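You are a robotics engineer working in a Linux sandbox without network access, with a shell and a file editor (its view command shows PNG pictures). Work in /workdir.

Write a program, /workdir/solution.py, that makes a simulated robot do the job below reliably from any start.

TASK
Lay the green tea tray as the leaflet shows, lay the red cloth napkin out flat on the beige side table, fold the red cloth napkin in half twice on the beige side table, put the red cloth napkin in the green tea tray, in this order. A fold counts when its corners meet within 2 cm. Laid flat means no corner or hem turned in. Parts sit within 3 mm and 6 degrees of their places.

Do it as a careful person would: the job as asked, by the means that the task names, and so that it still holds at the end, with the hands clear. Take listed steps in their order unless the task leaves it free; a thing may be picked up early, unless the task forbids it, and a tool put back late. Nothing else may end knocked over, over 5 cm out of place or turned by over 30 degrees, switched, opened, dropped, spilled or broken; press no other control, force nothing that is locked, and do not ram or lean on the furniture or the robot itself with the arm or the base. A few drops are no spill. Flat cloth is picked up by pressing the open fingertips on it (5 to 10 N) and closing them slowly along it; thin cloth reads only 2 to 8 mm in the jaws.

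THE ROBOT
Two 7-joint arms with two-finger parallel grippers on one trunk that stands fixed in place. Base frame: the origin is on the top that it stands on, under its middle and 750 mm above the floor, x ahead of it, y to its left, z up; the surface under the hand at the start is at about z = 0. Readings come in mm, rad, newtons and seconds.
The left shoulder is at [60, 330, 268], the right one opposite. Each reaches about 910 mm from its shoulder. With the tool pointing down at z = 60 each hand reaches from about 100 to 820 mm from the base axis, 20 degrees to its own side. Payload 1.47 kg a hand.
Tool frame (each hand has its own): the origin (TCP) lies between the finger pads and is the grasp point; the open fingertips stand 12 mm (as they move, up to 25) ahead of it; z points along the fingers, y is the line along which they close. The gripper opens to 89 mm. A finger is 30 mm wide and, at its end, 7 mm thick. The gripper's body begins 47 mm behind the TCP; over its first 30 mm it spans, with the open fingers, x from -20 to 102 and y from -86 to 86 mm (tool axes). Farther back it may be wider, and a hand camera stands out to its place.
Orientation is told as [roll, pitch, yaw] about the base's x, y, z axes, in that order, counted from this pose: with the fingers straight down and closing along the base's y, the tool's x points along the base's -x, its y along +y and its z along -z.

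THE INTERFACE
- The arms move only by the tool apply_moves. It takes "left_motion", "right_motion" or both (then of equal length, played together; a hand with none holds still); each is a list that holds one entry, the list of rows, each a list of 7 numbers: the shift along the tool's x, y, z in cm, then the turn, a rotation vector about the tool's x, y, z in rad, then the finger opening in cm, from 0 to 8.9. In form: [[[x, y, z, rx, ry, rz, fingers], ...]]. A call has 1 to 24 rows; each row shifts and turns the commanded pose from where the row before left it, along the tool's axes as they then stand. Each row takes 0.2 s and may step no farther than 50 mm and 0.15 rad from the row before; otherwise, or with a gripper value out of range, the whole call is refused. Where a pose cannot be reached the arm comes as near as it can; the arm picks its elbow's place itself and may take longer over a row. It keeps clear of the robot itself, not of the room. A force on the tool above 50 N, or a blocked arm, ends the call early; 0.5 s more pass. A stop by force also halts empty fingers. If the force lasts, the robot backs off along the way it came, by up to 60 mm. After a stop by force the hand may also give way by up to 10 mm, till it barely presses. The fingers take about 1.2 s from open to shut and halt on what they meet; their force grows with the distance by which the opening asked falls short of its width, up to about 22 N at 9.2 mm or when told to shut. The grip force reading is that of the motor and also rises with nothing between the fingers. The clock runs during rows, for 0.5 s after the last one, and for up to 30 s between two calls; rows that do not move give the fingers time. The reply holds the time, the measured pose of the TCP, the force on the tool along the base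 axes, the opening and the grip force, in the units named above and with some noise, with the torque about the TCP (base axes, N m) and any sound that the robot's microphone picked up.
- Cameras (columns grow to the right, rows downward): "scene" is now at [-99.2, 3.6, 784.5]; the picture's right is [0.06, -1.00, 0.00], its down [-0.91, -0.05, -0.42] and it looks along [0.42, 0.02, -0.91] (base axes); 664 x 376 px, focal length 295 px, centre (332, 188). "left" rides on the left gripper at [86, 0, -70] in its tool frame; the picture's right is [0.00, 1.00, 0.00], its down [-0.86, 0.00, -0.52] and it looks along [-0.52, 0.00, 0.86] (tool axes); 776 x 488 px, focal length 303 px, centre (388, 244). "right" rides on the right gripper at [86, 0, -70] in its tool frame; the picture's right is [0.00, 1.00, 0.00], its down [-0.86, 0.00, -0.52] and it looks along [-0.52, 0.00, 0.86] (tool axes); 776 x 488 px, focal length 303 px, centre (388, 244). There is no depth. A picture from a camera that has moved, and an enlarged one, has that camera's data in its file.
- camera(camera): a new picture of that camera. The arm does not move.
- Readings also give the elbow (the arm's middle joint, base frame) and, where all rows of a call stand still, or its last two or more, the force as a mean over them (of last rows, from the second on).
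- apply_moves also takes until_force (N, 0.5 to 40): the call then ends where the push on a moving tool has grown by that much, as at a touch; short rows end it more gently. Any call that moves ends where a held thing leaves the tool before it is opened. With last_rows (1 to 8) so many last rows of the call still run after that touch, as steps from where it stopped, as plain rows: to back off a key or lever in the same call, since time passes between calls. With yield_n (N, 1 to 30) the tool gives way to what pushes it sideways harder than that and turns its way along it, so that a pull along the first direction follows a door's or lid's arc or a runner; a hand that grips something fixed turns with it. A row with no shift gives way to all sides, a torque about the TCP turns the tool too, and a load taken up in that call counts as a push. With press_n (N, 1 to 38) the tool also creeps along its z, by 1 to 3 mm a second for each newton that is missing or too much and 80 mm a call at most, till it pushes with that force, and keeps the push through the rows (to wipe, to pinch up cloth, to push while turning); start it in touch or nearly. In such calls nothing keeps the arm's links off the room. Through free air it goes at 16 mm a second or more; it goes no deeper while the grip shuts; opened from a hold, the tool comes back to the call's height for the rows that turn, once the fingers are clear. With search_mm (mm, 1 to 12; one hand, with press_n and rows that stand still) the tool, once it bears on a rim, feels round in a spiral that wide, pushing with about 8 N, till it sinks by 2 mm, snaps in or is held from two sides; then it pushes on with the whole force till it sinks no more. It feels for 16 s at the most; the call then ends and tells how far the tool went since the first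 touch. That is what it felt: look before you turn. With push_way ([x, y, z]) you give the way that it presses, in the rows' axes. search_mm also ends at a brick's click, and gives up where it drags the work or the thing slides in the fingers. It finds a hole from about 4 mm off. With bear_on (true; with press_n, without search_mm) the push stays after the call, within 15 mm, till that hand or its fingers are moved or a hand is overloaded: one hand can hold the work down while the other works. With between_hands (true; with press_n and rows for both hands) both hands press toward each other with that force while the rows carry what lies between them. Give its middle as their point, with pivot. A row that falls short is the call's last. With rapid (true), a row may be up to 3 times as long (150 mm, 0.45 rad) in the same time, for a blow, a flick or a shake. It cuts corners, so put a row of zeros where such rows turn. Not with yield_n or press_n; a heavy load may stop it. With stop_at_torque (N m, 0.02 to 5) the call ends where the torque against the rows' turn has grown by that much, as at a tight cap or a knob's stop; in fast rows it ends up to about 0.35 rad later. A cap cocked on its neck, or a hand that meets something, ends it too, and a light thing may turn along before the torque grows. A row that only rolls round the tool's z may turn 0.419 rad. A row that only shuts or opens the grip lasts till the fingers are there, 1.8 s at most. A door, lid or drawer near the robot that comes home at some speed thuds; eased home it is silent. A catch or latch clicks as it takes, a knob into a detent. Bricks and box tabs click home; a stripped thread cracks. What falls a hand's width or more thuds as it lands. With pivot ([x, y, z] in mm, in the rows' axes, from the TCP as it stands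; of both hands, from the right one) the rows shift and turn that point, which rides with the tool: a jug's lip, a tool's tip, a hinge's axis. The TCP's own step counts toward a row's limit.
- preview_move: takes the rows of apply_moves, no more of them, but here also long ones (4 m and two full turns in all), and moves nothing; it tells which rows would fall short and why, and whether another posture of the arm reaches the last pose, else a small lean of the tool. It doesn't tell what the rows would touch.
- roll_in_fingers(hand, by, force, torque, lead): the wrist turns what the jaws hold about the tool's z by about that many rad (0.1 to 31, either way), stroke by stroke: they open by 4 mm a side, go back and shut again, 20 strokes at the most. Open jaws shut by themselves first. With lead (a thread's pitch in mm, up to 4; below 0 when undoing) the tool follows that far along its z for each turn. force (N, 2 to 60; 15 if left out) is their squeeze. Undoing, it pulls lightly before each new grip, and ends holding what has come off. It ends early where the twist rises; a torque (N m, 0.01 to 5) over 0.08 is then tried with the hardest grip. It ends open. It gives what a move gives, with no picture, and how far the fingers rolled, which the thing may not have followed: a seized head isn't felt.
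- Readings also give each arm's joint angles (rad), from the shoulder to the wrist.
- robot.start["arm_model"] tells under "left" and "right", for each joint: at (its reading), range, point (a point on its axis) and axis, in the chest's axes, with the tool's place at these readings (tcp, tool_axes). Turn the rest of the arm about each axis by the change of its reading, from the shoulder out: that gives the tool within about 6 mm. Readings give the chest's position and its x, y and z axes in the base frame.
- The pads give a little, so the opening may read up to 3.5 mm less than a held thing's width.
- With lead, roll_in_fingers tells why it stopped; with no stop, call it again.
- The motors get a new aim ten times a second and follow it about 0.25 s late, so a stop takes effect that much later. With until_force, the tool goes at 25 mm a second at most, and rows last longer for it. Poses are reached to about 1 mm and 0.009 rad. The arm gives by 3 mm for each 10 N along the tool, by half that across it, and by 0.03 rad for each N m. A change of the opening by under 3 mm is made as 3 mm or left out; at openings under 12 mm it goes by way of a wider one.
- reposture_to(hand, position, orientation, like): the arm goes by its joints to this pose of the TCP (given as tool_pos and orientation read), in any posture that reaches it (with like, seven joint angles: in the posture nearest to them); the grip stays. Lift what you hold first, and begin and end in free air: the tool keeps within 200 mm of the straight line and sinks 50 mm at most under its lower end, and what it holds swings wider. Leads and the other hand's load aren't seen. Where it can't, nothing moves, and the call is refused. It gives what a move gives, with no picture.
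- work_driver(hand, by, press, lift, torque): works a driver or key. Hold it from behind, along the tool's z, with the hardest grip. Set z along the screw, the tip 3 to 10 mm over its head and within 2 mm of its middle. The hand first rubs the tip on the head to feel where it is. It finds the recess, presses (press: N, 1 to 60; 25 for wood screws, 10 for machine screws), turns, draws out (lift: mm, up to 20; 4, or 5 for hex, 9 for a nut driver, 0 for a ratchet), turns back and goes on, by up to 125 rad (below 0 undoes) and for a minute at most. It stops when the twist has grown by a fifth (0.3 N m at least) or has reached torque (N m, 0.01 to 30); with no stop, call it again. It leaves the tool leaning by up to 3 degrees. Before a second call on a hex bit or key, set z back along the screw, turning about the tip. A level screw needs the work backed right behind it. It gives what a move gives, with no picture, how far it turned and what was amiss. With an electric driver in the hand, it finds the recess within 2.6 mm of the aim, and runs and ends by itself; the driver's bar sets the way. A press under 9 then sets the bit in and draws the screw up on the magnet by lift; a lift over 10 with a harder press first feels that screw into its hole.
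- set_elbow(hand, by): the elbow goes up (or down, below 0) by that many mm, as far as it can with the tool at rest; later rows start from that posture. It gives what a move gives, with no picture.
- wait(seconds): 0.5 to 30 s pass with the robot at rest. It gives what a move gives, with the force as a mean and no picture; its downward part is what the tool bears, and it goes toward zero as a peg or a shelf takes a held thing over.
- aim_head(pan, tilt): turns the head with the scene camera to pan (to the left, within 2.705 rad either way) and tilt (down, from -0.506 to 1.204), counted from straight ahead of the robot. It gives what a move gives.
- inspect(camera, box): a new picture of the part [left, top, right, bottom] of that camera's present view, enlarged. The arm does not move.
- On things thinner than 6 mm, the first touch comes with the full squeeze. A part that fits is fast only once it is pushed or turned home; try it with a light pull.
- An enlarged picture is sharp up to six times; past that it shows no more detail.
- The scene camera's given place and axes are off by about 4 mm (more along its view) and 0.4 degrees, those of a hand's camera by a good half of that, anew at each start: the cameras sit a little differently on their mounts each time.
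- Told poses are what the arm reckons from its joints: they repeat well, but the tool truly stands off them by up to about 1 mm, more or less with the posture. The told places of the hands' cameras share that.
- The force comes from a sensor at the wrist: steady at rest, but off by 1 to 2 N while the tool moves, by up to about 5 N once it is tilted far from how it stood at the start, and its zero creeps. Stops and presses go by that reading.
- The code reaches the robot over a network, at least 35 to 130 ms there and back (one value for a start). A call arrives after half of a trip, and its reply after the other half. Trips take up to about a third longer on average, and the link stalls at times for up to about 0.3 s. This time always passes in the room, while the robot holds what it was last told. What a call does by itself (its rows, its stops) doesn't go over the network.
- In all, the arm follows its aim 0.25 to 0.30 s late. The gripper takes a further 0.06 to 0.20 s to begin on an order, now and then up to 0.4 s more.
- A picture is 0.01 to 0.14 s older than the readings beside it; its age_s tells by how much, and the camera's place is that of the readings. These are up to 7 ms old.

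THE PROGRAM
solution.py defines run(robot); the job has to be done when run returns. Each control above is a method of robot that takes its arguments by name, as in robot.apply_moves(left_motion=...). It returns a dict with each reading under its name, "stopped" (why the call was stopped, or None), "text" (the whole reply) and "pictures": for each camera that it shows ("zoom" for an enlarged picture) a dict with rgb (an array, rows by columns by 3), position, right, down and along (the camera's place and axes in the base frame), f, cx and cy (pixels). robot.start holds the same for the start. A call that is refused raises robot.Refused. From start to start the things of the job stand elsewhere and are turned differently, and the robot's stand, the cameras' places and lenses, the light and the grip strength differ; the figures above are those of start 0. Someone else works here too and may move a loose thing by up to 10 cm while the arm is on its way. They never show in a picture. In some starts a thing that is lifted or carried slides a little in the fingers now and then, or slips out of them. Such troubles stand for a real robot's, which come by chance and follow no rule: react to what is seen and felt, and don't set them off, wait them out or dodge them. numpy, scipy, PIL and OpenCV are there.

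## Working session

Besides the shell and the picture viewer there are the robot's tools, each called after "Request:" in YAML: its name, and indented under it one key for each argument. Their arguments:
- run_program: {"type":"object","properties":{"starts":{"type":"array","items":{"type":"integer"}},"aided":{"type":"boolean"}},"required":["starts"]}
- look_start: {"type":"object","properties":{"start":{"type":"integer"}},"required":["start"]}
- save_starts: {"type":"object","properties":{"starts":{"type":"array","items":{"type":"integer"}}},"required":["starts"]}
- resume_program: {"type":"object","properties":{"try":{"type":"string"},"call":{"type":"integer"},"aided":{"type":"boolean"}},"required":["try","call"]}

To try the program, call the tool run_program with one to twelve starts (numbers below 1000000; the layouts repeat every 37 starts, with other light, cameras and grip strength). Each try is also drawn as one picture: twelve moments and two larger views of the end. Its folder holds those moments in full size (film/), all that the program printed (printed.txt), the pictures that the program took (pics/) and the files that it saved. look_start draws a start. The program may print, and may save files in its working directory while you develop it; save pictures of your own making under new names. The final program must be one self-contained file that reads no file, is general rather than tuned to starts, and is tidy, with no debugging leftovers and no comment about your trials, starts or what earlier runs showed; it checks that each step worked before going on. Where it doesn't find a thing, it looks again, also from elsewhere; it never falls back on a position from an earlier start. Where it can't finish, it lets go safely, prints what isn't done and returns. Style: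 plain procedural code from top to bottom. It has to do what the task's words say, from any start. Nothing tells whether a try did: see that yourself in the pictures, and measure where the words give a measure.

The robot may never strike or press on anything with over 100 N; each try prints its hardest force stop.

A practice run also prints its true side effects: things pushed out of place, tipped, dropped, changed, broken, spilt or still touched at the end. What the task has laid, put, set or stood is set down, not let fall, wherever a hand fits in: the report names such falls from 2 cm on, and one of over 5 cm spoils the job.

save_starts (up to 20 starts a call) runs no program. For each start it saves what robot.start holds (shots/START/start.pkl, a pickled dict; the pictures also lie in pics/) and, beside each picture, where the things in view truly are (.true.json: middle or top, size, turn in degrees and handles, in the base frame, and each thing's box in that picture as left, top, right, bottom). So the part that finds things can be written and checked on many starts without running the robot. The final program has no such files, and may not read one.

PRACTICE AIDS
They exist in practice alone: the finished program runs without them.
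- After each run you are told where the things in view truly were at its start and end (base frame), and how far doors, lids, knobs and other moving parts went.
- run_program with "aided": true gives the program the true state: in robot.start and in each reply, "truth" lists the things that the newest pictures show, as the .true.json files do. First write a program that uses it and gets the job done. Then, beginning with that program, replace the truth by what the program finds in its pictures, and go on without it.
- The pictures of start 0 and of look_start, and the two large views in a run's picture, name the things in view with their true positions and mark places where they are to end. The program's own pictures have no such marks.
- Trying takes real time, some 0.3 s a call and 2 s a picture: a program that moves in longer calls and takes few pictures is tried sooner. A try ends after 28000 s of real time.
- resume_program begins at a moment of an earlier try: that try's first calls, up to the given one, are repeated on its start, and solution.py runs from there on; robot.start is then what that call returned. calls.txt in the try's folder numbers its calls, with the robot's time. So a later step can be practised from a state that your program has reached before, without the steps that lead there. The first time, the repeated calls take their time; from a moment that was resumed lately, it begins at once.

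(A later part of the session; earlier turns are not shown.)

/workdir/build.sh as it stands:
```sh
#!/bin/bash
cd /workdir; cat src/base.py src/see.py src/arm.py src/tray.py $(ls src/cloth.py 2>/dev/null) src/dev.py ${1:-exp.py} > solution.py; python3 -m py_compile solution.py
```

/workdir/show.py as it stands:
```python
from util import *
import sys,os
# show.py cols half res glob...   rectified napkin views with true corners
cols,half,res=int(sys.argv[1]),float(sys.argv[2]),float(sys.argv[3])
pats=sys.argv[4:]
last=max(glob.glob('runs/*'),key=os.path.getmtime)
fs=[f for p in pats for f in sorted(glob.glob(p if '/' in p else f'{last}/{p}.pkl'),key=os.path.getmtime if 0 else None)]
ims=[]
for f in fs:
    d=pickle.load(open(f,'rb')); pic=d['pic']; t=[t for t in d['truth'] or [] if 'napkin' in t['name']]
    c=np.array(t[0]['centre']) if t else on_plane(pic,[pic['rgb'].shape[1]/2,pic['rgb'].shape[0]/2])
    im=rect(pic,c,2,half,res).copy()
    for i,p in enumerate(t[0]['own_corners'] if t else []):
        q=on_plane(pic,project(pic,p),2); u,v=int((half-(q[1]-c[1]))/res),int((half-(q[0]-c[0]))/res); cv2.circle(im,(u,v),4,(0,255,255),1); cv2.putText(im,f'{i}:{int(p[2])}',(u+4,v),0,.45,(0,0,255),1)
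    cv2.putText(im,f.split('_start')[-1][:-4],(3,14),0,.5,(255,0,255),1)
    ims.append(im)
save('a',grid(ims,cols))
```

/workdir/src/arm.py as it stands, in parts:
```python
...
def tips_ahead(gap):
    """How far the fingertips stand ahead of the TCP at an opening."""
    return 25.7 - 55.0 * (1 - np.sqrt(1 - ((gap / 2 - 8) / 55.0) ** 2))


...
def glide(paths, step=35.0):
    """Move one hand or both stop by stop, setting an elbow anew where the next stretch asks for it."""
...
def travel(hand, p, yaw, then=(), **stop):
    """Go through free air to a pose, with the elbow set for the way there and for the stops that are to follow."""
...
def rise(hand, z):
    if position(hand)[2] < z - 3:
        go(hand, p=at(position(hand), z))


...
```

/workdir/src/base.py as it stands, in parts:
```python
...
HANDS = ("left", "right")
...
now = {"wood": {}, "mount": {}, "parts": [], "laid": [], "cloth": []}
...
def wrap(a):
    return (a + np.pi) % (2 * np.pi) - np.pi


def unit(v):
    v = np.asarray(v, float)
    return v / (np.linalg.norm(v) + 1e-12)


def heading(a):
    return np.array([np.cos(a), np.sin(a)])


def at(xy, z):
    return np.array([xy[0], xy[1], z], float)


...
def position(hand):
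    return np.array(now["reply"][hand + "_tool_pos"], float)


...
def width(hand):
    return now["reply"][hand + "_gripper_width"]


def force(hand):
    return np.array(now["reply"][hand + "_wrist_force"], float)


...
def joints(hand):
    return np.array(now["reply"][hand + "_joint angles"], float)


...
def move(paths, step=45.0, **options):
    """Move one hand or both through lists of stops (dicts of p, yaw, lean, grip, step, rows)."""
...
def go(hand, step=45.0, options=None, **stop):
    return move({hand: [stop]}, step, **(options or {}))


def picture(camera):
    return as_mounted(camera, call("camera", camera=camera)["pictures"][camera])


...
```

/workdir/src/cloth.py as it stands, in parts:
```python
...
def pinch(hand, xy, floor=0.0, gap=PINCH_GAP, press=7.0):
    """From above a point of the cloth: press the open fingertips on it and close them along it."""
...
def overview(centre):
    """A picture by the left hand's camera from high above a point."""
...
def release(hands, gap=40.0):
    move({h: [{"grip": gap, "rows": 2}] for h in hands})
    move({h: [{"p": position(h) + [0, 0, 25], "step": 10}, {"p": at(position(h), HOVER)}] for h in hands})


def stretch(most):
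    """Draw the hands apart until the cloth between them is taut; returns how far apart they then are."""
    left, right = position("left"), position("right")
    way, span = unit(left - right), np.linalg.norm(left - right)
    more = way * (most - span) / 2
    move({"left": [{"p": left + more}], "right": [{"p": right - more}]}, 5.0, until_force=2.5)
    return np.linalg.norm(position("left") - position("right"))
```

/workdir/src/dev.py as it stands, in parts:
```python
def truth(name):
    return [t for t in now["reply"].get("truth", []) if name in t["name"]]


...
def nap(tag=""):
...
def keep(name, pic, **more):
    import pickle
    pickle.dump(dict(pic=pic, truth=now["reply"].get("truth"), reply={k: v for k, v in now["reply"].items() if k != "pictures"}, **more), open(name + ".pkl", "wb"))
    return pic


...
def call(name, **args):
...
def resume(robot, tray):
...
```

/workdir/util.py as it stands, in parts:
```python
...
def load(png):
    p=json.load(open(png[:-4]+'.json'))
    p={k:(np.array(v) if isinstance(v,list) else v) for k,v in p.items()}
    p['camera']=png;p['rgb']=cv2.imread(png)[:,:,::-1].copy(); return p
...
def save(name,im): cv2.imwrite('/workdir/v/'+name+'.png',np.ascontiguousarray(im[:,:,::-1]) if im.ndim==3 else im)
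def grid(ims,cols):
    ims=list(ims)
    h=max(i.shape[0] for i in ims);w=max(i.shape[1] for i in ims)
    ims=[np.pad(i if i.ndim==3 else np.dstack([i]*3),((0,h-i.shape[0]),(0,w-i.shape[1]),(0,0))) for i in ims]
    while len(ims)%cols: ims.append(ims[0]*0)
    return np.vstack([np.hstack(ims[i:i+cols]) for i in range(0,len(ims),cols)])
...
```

View /workdir/v/a.png

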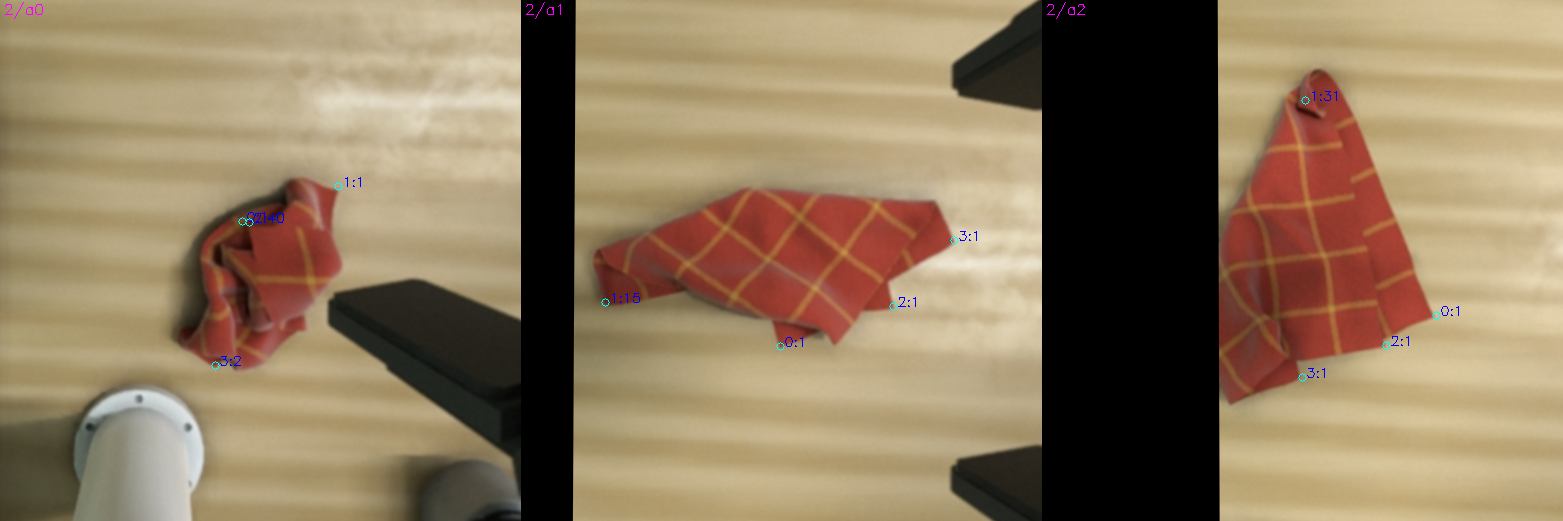

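```bash
cd /workdir && tail -5 runs/015_start2/calls.txt | cut -c1-200 && cat > exp.py <<'EOF'


def look(name, c=(400, 66)):
    keep(name, overview(c))
    return nap(name)


def peek(name):
    keep(name, picture("scene"))
    return nap(name)


def two(name, points, yaws, s, soft=False, shots=True):
    """pinch, hang, stretch, lay (s=+1 away from the robot)"""
    for h in HANDS:
        rise(h, 120)
        travel(h, at(points[h], 120), yaws[h], then=[{"p": at(points[h], 27)}])
    for h in HANDS:
        print("pinch", h, pinch(h, points[h]), now["reply"][h + "_tool_pos"])
    d = points["left"] - points["right"]
    turn = wrap(np.pi / 2 - np.arctan2(d[1], d[0]))
    half = np.linalg.norm(d) / 2
    cx, cy = 410, 60
    x0 = cx - s * 150
    glide({h: [{"p": at(points[h], 90)}] for h in HANDS})
    if shots:
        for h in HANDS:
            keep(name + "_own_" + h, picture(h))
    glide({h: [{"p": at(points[h], 180)}, {"p": [(x0 + points[h][0]) / 2, cy + k * half, 300], "turn": turn}, {"p": [x0, cy + k * half, 365]}] for h, k in zip(HANDS, (1, -1))})
    L = stretch(400)
    print("taut", L, force("left"), force("right"), width("left"), width("right"), now["reply"]["stopped"])
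    peek(name + "_taut")
    half = L / 2 - 4
    glide({h: [{"p": [cx + s * x, cy + k * half, z]} for x, z in ((-150, 320), (-90, 255), (0, 150), (100, 60), (140, 32))] for h, k in zip(HANDS, (1, -1))}, 25)
    peek(name + "_laid")
    release(HANDS)
    return look(name)


def run(robot):
    resume(robot, (372, -434))
    c = look("b0")
    pts = {"left": np.array([545.0, 262.0]), "right": c[0][:2] + 20 * heading(np.radians(75))}
    c = two("b1", pts, {"left": -1.5, "right": np.radians(165)}, 1)
    print(now["reply"]["clock"])
EOF
./build.sh
```

```text
285 448.6 s apply_moves
286 451.0 s apply_moves
287 454.8 s apply_moves
288 457.2 s apply_moves
289 457.3 s camera
```

Request:
resume_program:
  try: "runs/015_start2"
  call: 288
  aided: true

```text
start 2: the program ran to its end; ended at 518 s after 35 calls; force stops 0; side effects: none; picture: runs/016_start2/film.png
truly, at the start (base frame, mm): wooden cup holder middle [394.0, 416.0, 8.0], turned -95.0 degrees; white tea beaker middle [663.0, 183.0, 38.0], turned -81.0 degrees; wooden cup holder middle [434.0, 253.0, 8.0], turned -144.0 degrees; white tea beaker middle [650.0, 344.0, 38.0], turned 70.0 degrees; brass sugar pot middle [401.0, 145.0, 24.0], turned -94.0 degrees; sugar pot lid middle [567.0, 171.0, 15.0], turned -111.0 degrees; red cloth napkin middle [244.0, 211.0, 25.0], its own corners [[282.0, 228.0, 1.0], [317.0, 132.0, 1.0], [291.0, 229.0, 40.0], [139.0, 255.0, 2.0]], 19% lying open; beige side table top [347.0, -104.0, 0.0], turned -90.0 degrees; tea tray top [372.0, -434.0, 4.0], turned -90.0 degrees; green tea tray middle [372.0, -434.0, 10.0], turned -90.0 degrees
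truly, at the end (base frame, mm): wooden cup holder middle [479.0, -356.0, 12.0], turned -35.0 degrees; white tea beaker middle [481.0, -513.0, 47.0], turned 13.0 degrees; wooden cup holder middle [480.0, -513.0, 12.0], turned -64.0 degrees; white tea beaker middle [480.0, -355.0, 47.0], turned 142.0 degrees; brass sugar pot middle [480.0, -434.0, 28.0], turned 172.0 degrees; sugar pot lid middle [480.0, -434.0, 60.0], turned 156.0 degrees; red cloth napkin middle [378.0, 249.0, 13.0], its own corners [[383.0, 297.0, 1.0], [567.0, 269.0, 8.0], [432.0, 257.0, 1.0], [248.0, 252.0, 1.0]], 39% lying open; beige side table top [347.0, -104.0, 0.0], turned -90.0 degrees; tea tray top [373.0, -434.0, 4.0], turned -90.0 degrees; green tea tray middle [373.0, -434.0, 10.0], turned -90.0 degrees; tea tray leaflet middle [649.0, -489.0, 133.0], turned -91.0 degrees
b0 nap [[345, 148, 1], [549, 269, 31], [315, 198, 1], [283, 282, 1]] top 39.0 open 0.44 {}
pinch left 3.4 [547.3, 262.1, 27.0]
pinch right 0.0 [350.7, 169.0, 25.3]
taut 398.3074440680214 [-0.1  0.4 -0.7] [0.3 0.3 0.2] 2.7 0.0 None
b1_taut nap [[252, 338, 59], [265, 259, 353], [311, 331, 106], [238, 247, 1]] top 355.0 open 0.13 {}
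b1_laid nap [[383, 297, 1], [553, 256, 20], [432, 258, 1], [248, 252, 1]] top 41.0 open 0.38 {}
b1 nap [[383, 297, 1], [567, 269, 8], [432, 257, 1], [248, 252, 1]] top 41.0 open 0.39 {}
518.0
```

```bash
cd /workdir && python3 - <<'EOF'
from util import *
import json
ims=[pickle.load(open(f'runs/016_start2/{n}.pkl','rb'))['pic']['rgb'] for n in ('b1_own_left','b1_own_right')]
save('a',grid(ims,2))
for l in open('runs/016_start2/joints.txt'):
    r=json.loads(l); print(r[0],r[1],'L',r[2],r[6],r[7],'R',r[8],r[9],r[12],r[13])
EOF
```

```text
apply_moves 458.0 L [400.7, 91.1, 319.1] [0.0, 0.2, -0.7] 88.5 R [329.1, -469.7, 321.0] [0.0, -0.003, -1.843] [0.2, 0.1, 0.1] 39.9
apply_moves 460.1 L [544.1, 260.5, 119.2] [-0.2, 0.4, -0.7] 88.5 R [329.1, -469.6, 321.0] [0.0, -0.003, -1.843] [0.2, 0.2, 0.2] 39.9
apply_moves 464.9 L [544.0, 261.2, 118.7] [-0.1, 0.2, -0.7] 88.5 R [349.6, 167.6, 121.6] [-0.002, 0.002, 2.882] [0.2, 0.2, 0.2] 39.9
apply_moves 466.5 L [545.2, 262.1, 40.5] [0.1, 0.4, -0.4] 35.7 R [349.7, 167.5, 121.5] [-0.002, 0.002, 2.882] [0.1, 0.0, -0.1] 39.9
apply_moves 468.5 L [546.1, 261.9, 27.5] [-0.1, 0.2, 0.4] 35.7 R [349.6, 167.6, 121.5] [-0.002, 0.002, 2.882] [0.1, 0.1, 0.1] 39.9
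apply_moves 469.5 L [546.7, 261.6, 26.2] [-0.2, 0.7, 5.4] 36.1 R [349.6, 167.6, 121.6] [-0.002, 0.002, 2.882] [0.0, 0.0, 0.0] 39.9
apply_moves 476.3 L [547.3, 262.1, 27.0] [-0.1, 0.7, 6.6] 3.4 R [349.7, 167.5, 121.6] [-0.002, 0.002, 2.882] [0.2, 0.1, 0.0] 39.9
apply_moves 478.1 L [547.3, 262.1, 27.0] [-0.2, 0.8, 6.8] 3.4 R [349.8, 167.4, 40.6] [0.0, 0.002, 2.882] [0.1, -0.1, 0.1] 36.1
apply_moves 480.3 L [547.3, 262.2, 27.6] [0.2, 0.5, 1.7] 2.7 R [350.3, 168.1, 25.6] [-0.002, 0.002, 2.882] [0.3, 0.0, 1.0] 36.1
apply_moves 481.3 L [547.3, 262.1, 27.6] [0.3, 0.7, 1.8] 2.7 R [350.4, 168.2, 25.4] [-0.004, 0.002, 2.882] [-0.7, -0.6, 6.8] 36.1
apply_moves 484.7 L [547.3, 262.1, 27.6] [0.2, 0.7, 1.7] 2.7 R [350.7, 169.0, 25.3] [-0.005, 0.007, 2.882] [0.6, 1.2, 5.7] 0.0
apply_moves 485.7 L [544.3, 262.6, 88.3] [0.2, 0.2, -0.7] 2.7 R [350.1, 165.3, 86.0] [-0.003, 0.0, 2.882] [0.1, 0.0, 0.1] 0.0
reposture_to 487.1 L [544.1, 262.4, 88.4] [0.2, 0.4, -0.7] 2.7 R [350.2, 165.6, 85.9] [-0.002, 0.0, 2.882] [0.2, 0.0, 0.0] 0.0
apply_moves 488.4 L [545.1, 262.3, 179.9] [0.1, 0.5, -1.2] 2.7 R [349.7, 166.7, 180.2] [-0.002, -0.002, 2.882] [0.2, 0.1, 0.0] 0.0
reposture_to 489.5 L [545.4, 262.5, 180.0] [0.2, 0.3, -0.7] 2.7 R [349.8, 167.1, 180.3] [-0.002, -0.002, 2.882] [0.0, 0.1, 0.1] 0.0
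apply_moves 491.9 L [402.1, 167.8, 299.4] [0.2, 0.4, -0.7] 2.7 R [304.5, -48.5, 300.0] [-0.004, 0.005, -2.283] [0.3, 0.1, -0.4] 0.0
apply_moves 493.6 L [260.5, 168.4, 365.7] [0.2, 0.3, -0.5] 2.7 R [260.1, -48.5, 365.1] [-0.004, 0.005, -2.285] [0.2, 0.0, -0.1] 0.0
apply_moves 498.0 L [260.9, 260.0, 366.1] [-0.1, 0.4, -0.7] 2.7 R [260.1, -138.3, 363.8] [-0.005, 0.005, -2.283] [0.3, 0.3, 0.2] 0.0
apply_moves 499.2 L [259.7, 255.5, 320.1] [0.2, 0.4, -0.7] 2.7 R [259.5, -135.4, 320.5] [-0.004, 0.003, -2.283] [0.2, -0.2, 0.3] 0.0
apply_moves 500.6 L [320.4, 255.7, 255.2] [0.2, 0.2, -0.6] 2.7 R [320.6, -135.4, 254.7] [-0.005, 0.003, -2.285] [0.1, 0.0, 0.3] 0.0
reposture_to 501.9 L [320.7, 256.0, 255.3] [0.2, 0.5, -0.6] 2.7 R [320.3, -135.3, 254.9] [-0.004, 0.005, -2.285] [0.0, -0.2, 0.3] 0.0
apply_moves 503.7 L [409.4, 254.8, 149.1] [0.0, 0.4, -0.5] 2.7 R [411.1, -135.4, 149.7] [-0.005, 0.003, -2.285] [-0.1, 0.2, 0.4] 0.0
reposture_to 504.8 L [409.2, 254.8, 149.3] [0.0, 0.1, -0.6] 2.7 R [410.5, -135.6, 149.7] [-0.004, 0.003, -2.285] [0.0, 0.2, 0.4] 0.0
apply_moves 506.6 L [510.8, 255.0, 59.2] [0.2, 0.3, -0.3] 2.7 R [510.8, -135.2, 60.4] [-0.004, 0.002, -2.285] [0.2, 0.2, 0.3] 0.0
apply_moves 507.6 L [549.7, 255.4, 32.6] [0.0, 0.3, 0.1] 2.7 R [549.8, -134.3, 32.0] [-0.004, 0.002, -2.285] [0.5, 0.0, 0.3] 0.0
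apply_moves 509.5 L [549.2, 255.4, 32.4] [0.0, 0.3, -0.4] 39.5 R [549.5, -134.5, 31.9] [-0.004, 0.002, -2.285] [0.1, 0.1, 0.2] 39.5
apply_moves 511.9 L [549.4, 254.8, 139.9] [0.3, 0.6, -0.5] 39.9 R [549.1, -134.8, 139.2] [-0.004, 0.003, -2.285] [0.0, 0.2, -0.1] 39.5
apply_moves 515.5 L [549.3, 254.9, 139.8] [0.3, 0.5, -0.5] 39.9 R [330.6, -470.2, 320.4] [-0.002, 0.003, -3.136] [0.3, 0.3, 0.1] 39.5
apply_moves 518.0 L [399.6, 91.2, 319.4] [0.3, 0.3, -0.9] 88.5 R [330.6, -470.2, 320.3] [0.0, 0.003, -3.135] [0.2, 0.4, -0.1] 39.5
```

View /workdir/v/a.png

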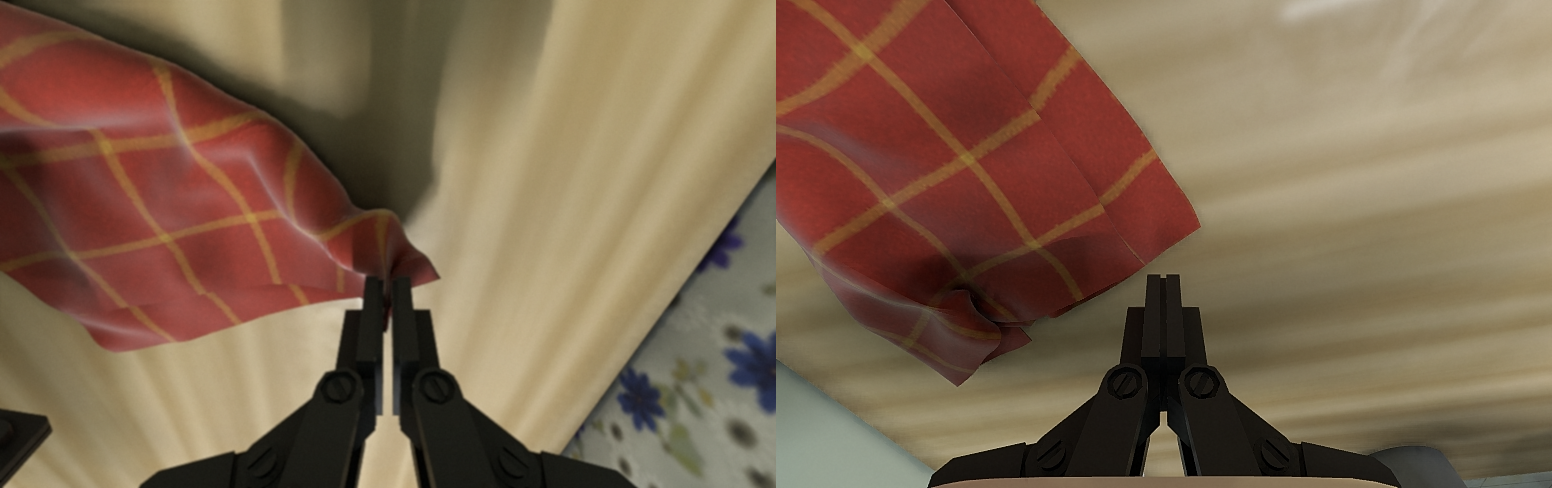

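```bash
cd /workdir && python3 - <<'EOF'
s=open('exp.py').read()
s=s[:s.index('def two(')]
s+='''
def grab(h, corner, inward, yaw, insets=(28, 36, 44), gap=36.0):
    for inset in insets:
        xy = corner[:2] + inset * heading(inward)
        rise(h, 80)
        travel(h, at(xy, max(80, min(position(h)[2], 120))), yaw, then=[{"p": at(xy, 27)}])
        w = pinch(h, xy, gap=gap)
        print("pinch", h, "inset", inset, "rel", round(np.degrees(wrap(yaw - inward))), "w", w, now["reply"][h + "_tool_pos"], now["reply"]["clock"])
        if w > 1:
            return True
    return False


def spread(name, s, shots=True, end=32):
    points = {h: position(h)[:2] for h in HANDS}
    d = points["left"] - points["right"]
    turn = wrap(np.pi / 2 - np.arctan2(d[1], d[0]))
    half = np.linalg.norm(d) / 2
    cx, cy = 410, 60
    x0 = cx - s * 150
    glide({h: [{"p": at(points[h], 90)}] for h in HANDS})
    if shots:
        for h in HANDS:
            keep(name + "_own_" + h, picture(h))
    glide({h: [{"p": at(points[h], 180)}, {"p": [(x0 + points[h][0]) / 2, cy + k * half, 300], "turn": turn}, {"p": [x0, cy + k * half, 365]}] for h, k in zip(HANDS, (1, -1))})
    L = stretch(400)
    print("taut", L, force("left"), force("right"), width("left"), width("right"), now["reply"]["stopped"])
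    peek(name + "_taut")
    half = L / 2 - 4
    glide({h: [{"p": [cx + s * x, cy + k * half, z]} for x, z in ((-150, 320), (-90, 255), (0, 150), (100, 60), (140, end))] for h, k in zip(HANDS, (1, -1))}, 25)
    peek(name + "_laid")


def run(robot):
    resume(robot, (372, -434))
    c = look("b0")
    travel("left", np.array([545.0, 262.0, 120]), -1.5)
    grab("right", c[0], np.radians(72), np.radians(72))
    print(pinch("left", np.array([545.0, 262.0])))
    spread("b1", 1)
    release(HANDS)
    look("b1")
    print(now["reply"]["clock"])
'''
open('exp.py','w').write(s)
EOF
./build.sh
```

```text
(no output)
```

Request:
resume_program:
  try: "runs/015_start2"
  call: 288
  aided: true

```text
start 2: the program ran to its end; ended at 517 s after 35 calls; force stops 0; side effects: none; picture: runs/017_start2/film.png
truly, at the start (base frame, mm): wooden cup holder middle [394.0, 416.0, 8.0], turned -95.0 degrees; white tea beaker middle [663.0, 183.0, 38.0], turned -81.0 degrees; wooden cup holder middle [434.0, 253.0, 8.0], turned -144.0 degrees; white tea beaker middle [650.0, 344.0, 38.0], turned 70.0 degrees; brass sugar pot middle [401.0, 145.0, 24.0], turned -94.0 degrees; sugar pot lid middle [567.0, 171.0, 15.0], turned -111.0 degrees; red cloth napkin middle [244.0, 211.0, 25.0], its own corners [[282.0, 228.0, 1.0], [317.0, 132.0, 1.0], [291.0, 229.0, 40.0], [139.0, 255.0, 2.0]], 19% lying open; beige side table top [347.0, -104.0, 0.0], turned -90.0 degrees; tea tray top [372.0, -434.0, 4.0], turned -90.0 degrees; green tea tray middle [372.0, -434.0, 10.0], turned -90.0 degrees
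truly, at the end (base frame, mm): wooden cup holder middle [479.0, -356.0, 12.0], turned -35.0 degrees; white tea beaker middle [481.0, -513.0, 47.0], turned 13.0 degrees; wooden cup holder middle [480.0, -513.0, 12.0], turned -64.0 degrees; white tea beaker middle [480.0, -355.0, 47.0], turned 142.0 degrees; brass sugar pot middle [480.0, -434.0, 28.0], turned 172.0 degrees; sugar pot lid middle [480.0, -434.0, 60.0], turned 156.0 degrees; red cloth napkin middle [449.0, 80.0, 5.0], its own corners [[582.0, -82.0, 1.0], [557.0, 215.0, 20.0], [362.0, 264.0, 5.0], [275.0, -39.0, 1.0]], 81% lying open; beige side table top [347.0, -104.0, 0.0], turned -90.0 degrees; tea tray top [373.0, -434.0, 4.0], turned -90.0 degrees; green tea tray middle [373.0, -434.0, 10.0], turned -90.0 degrees; tea tray leaflet middle [649.0, -489.0, 133.0], turned -91.0 degrees
b0 nap [[345, 148, 1], [549, 269, 31], [315, 198, 1], [283, 282, 1]] top 39.0 open 0.44 {}
pinch right inset 28 rel 0 w 1.9 [355.1, 175.6, 26.0] 474.2
3.0
taut 278.9041770931371 [-0.1 -2.3 -0.6] [0.4 2.6 0.1] 2.7 1.9 stopped in row 9 (left hand): the force on the tool changed by as much as was asked; the commanded pose now lies on the row's line, as far along as the tool got
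b1_taut nap [[278, -94, 334], [264, 199, 355], [216, 248, 168], [247, -36, 87]] top 355.0 open 0.15 {}
b1_laid nap [[569, -90, 3], [554, 196, 21], [360, 265, 4], [275, -39, 1]] top 34.0 open 0.78 {}
b1 nap [[582, -82, 1], [557, 215, 20], [362, 264, 5], [275, -39, 1]] top 34.0 open 0.81 {}
516.9
```

```bash
cd /workdir && python3 show.py 2 260 0.8 'runs/017_start2/b1.pkl' && python3 - <<'EOF'
from util import *
a=cv2.imread('v/a.png')[:,:651,::-1]
ims=[pickle.load(open(f'runs/017_start2/{n}.pkl','rb'))['pic']['rgb'] for n in ('b1_own_right','b1_taut')]
save('a',grid([a]+ims,3))
EOF
tail -3 runs/017_start2/calls.txt
```

```text
321 514.4 s apply_moves
322 516.9 s apply_moves
323 517.2 s camera
```

View /workdir/v/a.png

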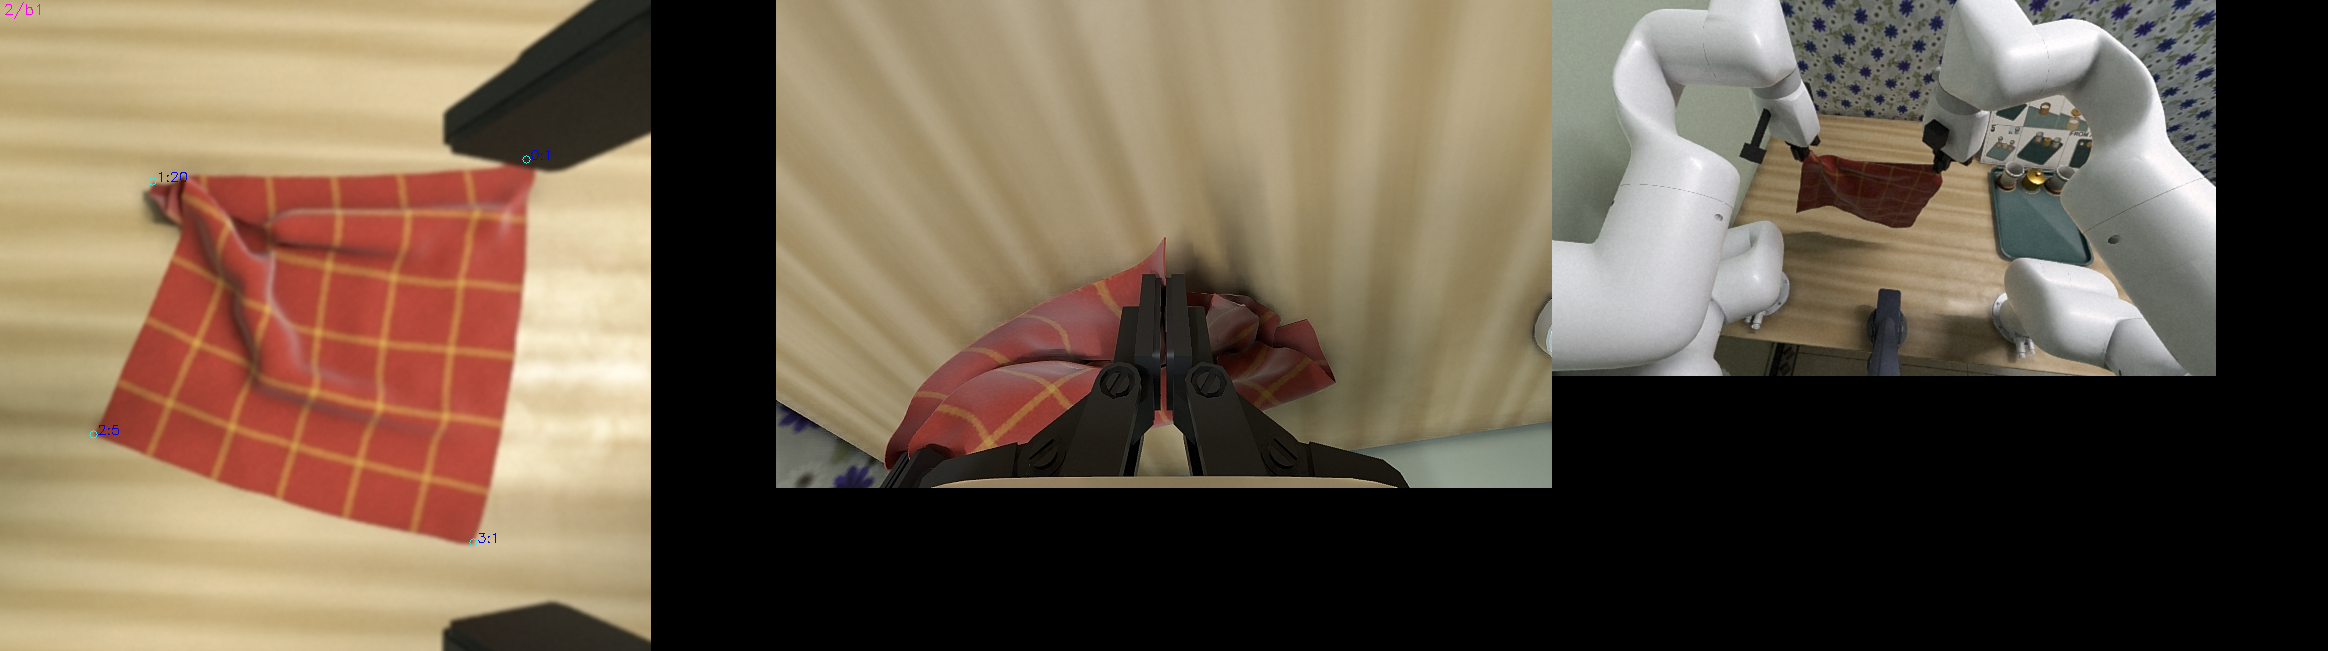

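```bash
cd /workdir && python3 - <<'EOF'
s=open('exp.py').read()
s=s[:s.index('def run(')]
s+='''
def inward(c, i):
    return np.arctan2(*(unit(c[(i + 1) % 4] - c[i]) + unit(c[i - 1] - c[i]))[1::-1])


def run(robot):
    resume(robot, (372, -434))
    c = look("c0")
    a, b = np.radians(-62), np.radians(35)
    grab("left", c[2], a, a - 0.45)
    grab("right", c[3], b, b + 0.55)
    spread("c1", -1)
    release(HANDS)
    look("c1")
    print(now["reply"]["clock"])
'''
open('exp.py','w').write(s)
EOF
./build.sh
```

```text
(no output)
```

Request:
resume_program:
  try: "runs/017_start2"
  call: 322
  aided: true

```text
start 2: the program ran to its end; ended at 575 s after 33 calls; force stops 0; side effects: none; picture: runs/018_start2/film.png
truly, at the start (base frame, mm): wooden cup holder middle [394.0, 416.0, 8.0], turned -95.0 degrees; white tea beaker middle [663.0, 183.0, 38.0], turned -81.0 degrees; wooden cup holder middle [434.0, 253.0, 8.0], turned -144.0 degrees; white tea beaker middle [650.0, 344.0, 38.0], turned 70.0 degrees; brass sugar pot middle [401.0, 145.0, 24.0], turned -94.0 degrees; sugar pot lid middle [567.0, 171.0, 15.0], turned -111.0 degrees; red cloth napkin middle [244.0, 211.0, 25.0], its own corners [[282.0, 228.0, 1.0], [317.0, 132.0, 1.0], [291.0, 229.0, 40.0], [139.0, 255.0, 2.0]], 19% lying open; beige side table top [347.0, -104.0, 0.0], turned -90.0 degrees; tea tray top [372.0, -434.0, 4.0], turned -90.0 degrees; green tea tray middle [372.0, -434.0, 10.0], turned -90.0 degrees
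truly, at the end (base frame, mm): wooden cup holder middle [479.0, -356.0, 12.0], turned -35.0 degrees; white tea beaker middle [481.0, -513.0, 47.0], turned 13.0 degrees; wooden cup holder middle [480.0, -513.0, 12.0], turned -64.0 degrees; white tea beaker middle [480.0, -355.0, 47.0], turned 142.0 degrees; brass sugar pot middle [480.0, -434.0, 28.0], turned 172.0 degrees; sugar pot lid middle [480.0, -434.0, 60.0], turned 156.0 degrees; red cloth napkin middle [393.0, 61.0, 2.0], its own corners [[547.0, -96.0, 1.0], [534.0, 211.0, 21.0], [243.0, 216.0, 4.0], [291.0, -79.0, 2.0]], 92% lying open; beige side table top [347.0, -104.0, 0.0], turned -90.0 degrees; tea tray top [373.0, -434.0, 4.0], turned -90.0 degrees; green tea tray middle [373.0, -434.0, 10.0], turned -90.0 degrees; tea tray leaflet middle [649.0, -489.0, 133.0], turned -91.0 degrees
c0 nap [[582, -82, 1], [557, 215, 20], [362, 264, 5], [275, -39, 1]] top 34.0 open 0.81 {}
pinch left inset 28 rel -26 w 2.3 [376.1, 239.0, 25.8] 534.3
pinch right inset 28 rel 32 w 2.3 [298.4, -20.8, 25.8] 551.6
taut 290.4000688705152 [ 0.2 -2.2 -0.6] [0.  2.2 0.1] 1.9 1.5 stopped in row 4 (left hand): the force on the tool changed by as much as was asked; the commanded pose now lies on the row's line, as far along as the tool got
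c1_taut nap [[541, -83, 58], [599, 215, 86], [551, 228, 340], [551, -86, 314]] top 351.0 open 0.1 {}
c1_laid nap [[547, -97, 1], [532, 211, 21], [263, 222, 7], [290, -82, 0]] top 21.0 open 0.9 {}
c1 nap [[547, -96, 1], [534, 211, 21], [243, 216, 4], [291, -79, 2]] top 21.0 open 0.92 {}
575.0
```

```bash
cd /workdir && python3 show.py 2 260 0.8 c1 && tail -2 runs/018_start2/calls.txt; cat runs/018_start2/log.txt
```

```text
354 575.0 s apply_moves
355 575.1 s camera
517 elbow left 14.85 20.9 [400.4  91.8 320.3] [-0.81 -0.33  1.37  1.81  0.02  1.57  2.09] [ 0.26 -0.04  0.49  1.8  -0.24  1.61  2.34]
534 elbow right -13.46 17.68 [ 328.3 -470.1  318.6] [-0.23 -0.62 -0.18  2.33 -0.11  1.43  1.31] [ 0.19 -0.71 -0.47  2.32 -0.3   1.48  1.53]
```

View /workdir/v/a.png

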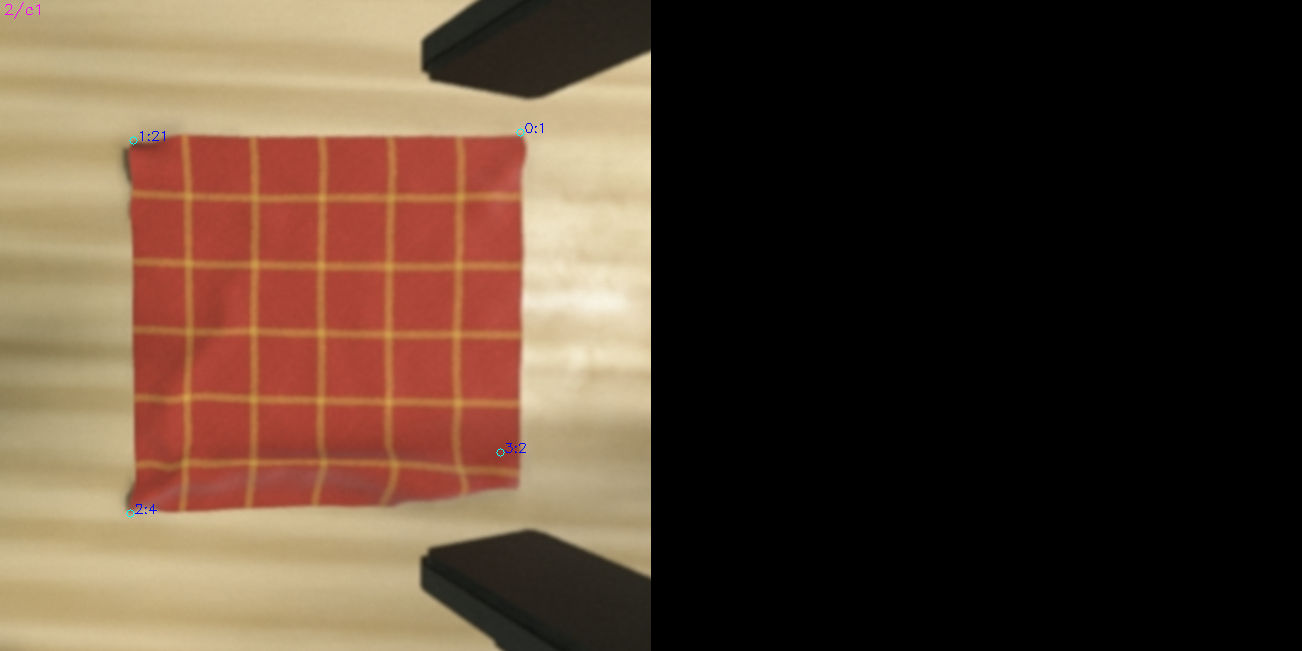

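```bash
cd /workdir && cat > lib.py <<'EOF'


def look(name, c=(400, 66)):
    keep(name, overview(c))
    return nap(name)


def peek(name):
    keep(name, picture("scene"))
    return nap(name)


def corners():
    picture("scene")
    return np.array(truth("napkin")[0]["own_corners"])


def pinch2(points, yaws, gaps, floor=0.0, press=7.0):
    hands = list(points)
    for h in hands:
        rise(h, 80)
        travel(h, at(points[h], max(80, min(position(h)[2], 120))), yaws[h], then=[{"p": at(points[h], 27)}], grip=gaps[h])
    move({h: [{"p": at(points[h], floor + tips_ahead(gaps[h]) + 12), "step": 25}] for h in hands})
    for h in hands:
        go(h, p=at(points[h], floor + tips_ahead(gaps[h]) - 6), step=3, options={"until_force": 3.0})
    move({h: [{"rows": 3}] for h in hands}, press_n=press)
    move({h: [{"grip": 0.0, "rows": 2}] for h in hands}, press_n=press)
    print("pinched", {h: (width(h), position(h).tolist(), force(h)[2]) for h in hands}, now["reply"]["clock"])


def spot(c, i, j, u, v):
    k = [n for n in ((i + 1) % 4, (i - 1) % 4) if n != j][0]
    a = unit((c[j] - c[i])[:2])
    b = np.array([-a[1], a[0]])
    b = b * np.sign(b @ (c[k] - c[i])[:2])
    return c[i][:2] + u * a + v * b


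def spread(name, s, path=((-150, 320), (-90, 255), (0, 150), (90, 75), (150, 55), (150, 30)), cx=410, cy=60):
    points = {h: position(h)[:2] for h in HANDS}
    d = points["left"] - points["right"]
    turn = wrap(np.pi / 2 - np.arctan2(d[1], d[0]))
    half = np.linalg.norm(d) / 2
    x0 = cx - s * 150
    glide({h: [{"p": at(points[h], 90)}] for h in HANDS})
    for h in HANDS:
        keep(name + "_own_" + h, picture(h))
    glide({h: [{"p": at(points[h], 180)}, {"p": [(x0 + points[h][0]) / 2, cy + k * half, 300], "turn": turn}, {"p": [x0, cy + k * half, 365]}] for h, k in zip(HANDS, (1, -1))})
    L = stretch(400)
    print("taut", L, position("left"), position("right"), width("left"), width("right"))
    peek(name + "_taut")
    half = L / 2 - 4
    glide({h: [{"p": [cx + s * x, cy + k * half, z]} for x, z in path] for h, k in zip(HANDS, (1, -1))}, 25)
    print(position("left"), position("right"))
    peek(name + "_laid")

EOF
cat > exp.py <<'EOF'

def run(robot):
    resume(robot, (372, -434))
    call("aim_head", pan=0.1, tilt=1.0)
    c = corners()
    pinch2({"left": spot(c, 1, 0, 26, 10), "right": spot(c, 0, 1, 19, 8)}, {"left": np.pi, "right": np.pi}, {"left": 34.0, "right": 24.0})
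    spread("d1", 1)
    release(HANDS, 30.0)
    c = look("d1")
    pinch2({"left": spot(c, 2, 3, 19, 8), "right": spot(c, 3, 2, 24, 8)}, {"left": np.pi, "right": np.pi}, {"left": 24.0, "right": 34.0})
    spread("d2", -1)
    release(HANDS, 30.0)
    c = look("d2")
    print(now["reply"]["clock"])
EOF
sed -i 's#src/dev.py \${1#src/dev.py lib.py ${1#' build.sh && cat build.sh && ./build.sh
```

```text
#!/bin/bash
cd /workdir; cat src/base.py src/see.py src/arm.py src/tray.py $(ls src/cloth.py 2>/dev/null) src/dev.py lib.py ${1:-exp.py} > solution.py; python3 -m py_compile solution.py
```

Request:
resume_program:
  try: "runs/018_start2"
  call: 354
  aided: true

```text
start 2: the program crashed; ended at 638 s after 33 calls; force stops 1, the hardest at 50 N; side effects: none; picture: runs/019_start2/film.png
truly, at the start (base frame, mm): wooden cup holder middle [394.0, 416.0, 8.0], turned -95.0 degrees; white tea beaker middle [663.0, 183.0, 38.0], turned -81.0 degrees; wooden cup holder middle [434.0, 253.0, 8.0], turned -144.0 degrees; white tea beaker middle [650.0, 344.0, 38.0], turned 70.0 degrees; brass sugar pot middle [401.0, 145.0, 24.0], turned -94.0 degrees; sugar pot lid middle [567.0, 171.0, 15.0], turned -111.0 degrees; red cloth napkin middle [244.0, 211.0, 25.0], its own corners [[282.0, 228.0, 1.0], [317.0, 132.0, 1.0], [291.0, 229.0, 40.0], [139.0, 255.0, 2.0]], 19% lying open; beige side table top [347.0, -104.0, 0.0], turned -90.0 degrees; tea tray top [372.0, -434.0, 4.0], turned -90.0 degrees; green tea tray middle [372.0, -434.0, 10.0], turned -90.0 degrees
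truly, at the end (base frame, mm): wooden cup holder middle [479.0, -356.0, 12.0], turned -35.0 degrees; wooden cup holder middle [480.0, -513.0, 12.0], turned -64.0 degrees; white tea beaker middle [480.0, -355.0, 47.0], turned 142.0 degrees; brass sugar pot middle [480.0, -434.0, 28.0], turned 172.0 degrees; sugar pot lid middle [480.0, -434.0, 60.0], turned 156.0 degrees; red cloth napkin middle [402.0, 244.0, 13.0], its own corners [[415.0, 276.0, 1.0], [582.0, 282.0, 4.0], [316.0, 290.0, 9.0], [325.0, 155.0, 1.0]], 37% lying open; beige side table top [347.0, -104.0, 0.0], turned -90.0 degrees; tea tray top [373.0, -434.0, 4.0], turned -90.0 degrees
pinched {'left': (1.9, [527.1, 182.6, 25.6], np.float64(7.2)), 'right': (1.5, [539.8, -76.6, 25.7], np.float64(5.9))} 597.1
taut 400.3010242305158 [259.7 260.6 364.1] [ 259.8 -139.7  365. ] 1.9 0.0
d1_taut nap [[292, 300, 74], [281, 269, 326], [245, 311, 100], [233, 164, 1]] top 353.0 open 0.19 {}
[560.9 255.4  31.4] [ 559.4 -136.    28.9]
d1_laid nap [[414, 275, 1], [583, 270, 1], [316, 290, 9], [325, 155, 1]] top 36.0 open 0.36 {}
d1 nap [[415, 276, 1], [582, 282, 4], [316, 290, 9], [325, 155, 1]] top 32.0 open 0.37 {}
Traceback (most recent call last):
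  File "solution.py", line 1109, in run
    pinch2({"left": spot(c, 2, 3, 19, 8), "right": spot(c, 3, 2, 24, 8)}, {"left": np.pi, "right": np.pi}, {"left": 24.0, "right": 34.0})
    ~~~~~~^^^^^^^^^^^^^^^^^^^^^^^^^^^^^^^^^^^^^^^^^^^^^^^^^^^^^^^^^^^^^^^^^^^^^^^^^^^^^^^^^^^^^^^^^^^^^^^^^^^^^^^^^^^^^^^^^^^^^^^^^^^^^^^
  File "solution.py", line 1065, in pinch2
    travel(h, at(points[h], max(80, min(position(h)[2], 120))), yaws[h], then=[{"p": at(points[h], 27)}], grip=gaps[h])
    ~~~~~~^^^^^^^^^^^^^^^^^^^^^^^^^^^^^^^^^^^^^^^^^^^^^^^^^^^^^^^^^^^^^^^^^^^^^^^^^^^^^^^^^^^^^^^^^^^^^^^^^^^^^^^^^^^^^
  File "solution.py", line 602, in travel
    raise RuntimeError(f"the {hand} arm is held up on its way")
RuntimeError: the right arm is held up on its way
```

```bash
cd /workdir && cat > own.py <<'EOF'
from util import *
import sys,os
# own.py cols names...  : centre crops of raw pictures, appended below v/a.png when first arg starts with +
last=max(glob.glob('runs/*'),key=os.path.getmtime)
add=sys.argv[1].startswith('+'); cols=int(sys.argv[1])
fs=[f for p in sys.argv[2:] for f in sorted(glob.glob(p if '/' in p else f'{last}/{p}.pkl'))]
ims=[]
for f in fs:
    im=pickle.load(open(f,'rb'))['pic']['rgb']
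    if im.shape[1]==776 and not os.environ.get('FULL'): im=im[130:430,228:548]
    im=im.copy(); cv2.putText(im,f.split('/')[-1][:-4],(3,14),0,.5,(255,0,255),1); ims.append(im)
g=grid(ims,cols)
if add:
    a=cv2.imread('v/a.png')[:,:,::-1]; w=max(a.shape[1],g.shape[1])
    g=np.vstack([np.pad(x,((0,0),(0,w-x.shape[1]),(0,0))) for x in (a,g)])
save('a',g)
EOF
python3 show.py 2 220 0.7 'd?' && python3 own.py +4 'd?_own*'; tail -2 $(ls -dt runs/* | head -1)/calls.txt; cat $(ls -dt runs/* | head -1)/log.txt
```

```text
386 636.8 s apply_moves
387 638.2 s apply_moves
628 elbow left -22.92 18.44 [399.6  91.1 320.7] [ 0.29 -0.04  0.46  1.8  -0.24  1.61  2.35] [-0.14 -0.05  0.88  1.81 -0.22  1.6   2.33]
637 STOP apply_moves stopped in row 16 (right hand): the force on the tool passed its limit at 50 N (the readings are from after the stop) (hand on the other arm); the commanded pose is now the measured one
```

View /workdir/v/a.png

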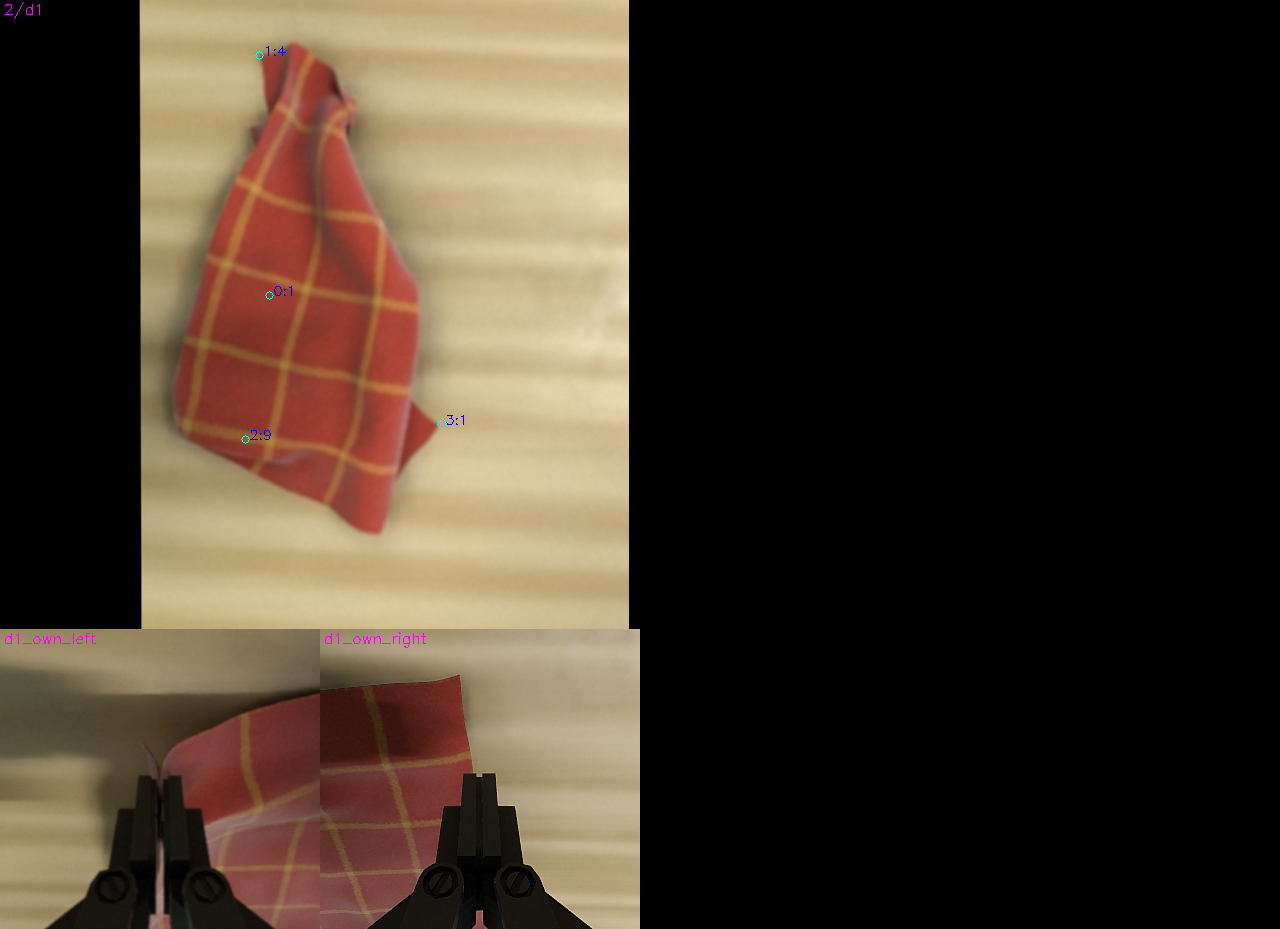

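```bash
cd /workdir
cat > exp.py <<'EOF'

def run(robot):
    resume(robot, (372, -434))
    call("aim_head", pan=0.1, tilt=1.0)
    c = corners()
    pinch2({"left": spot(c, 1, 0, 21, 21), "right": spot(c, 0, 1, 18, 18)}, {"left": np.radians(-135), "right": np.radians(135)}, {"left": 36.0, "right": 36.0})
    spread("d1", 1, cx=400)
    release(HANDS, 36.0)
    c = look("d1")
    print(now["reply"]["clock"])
EOF
./build.sh
```

```text
(no output)
```

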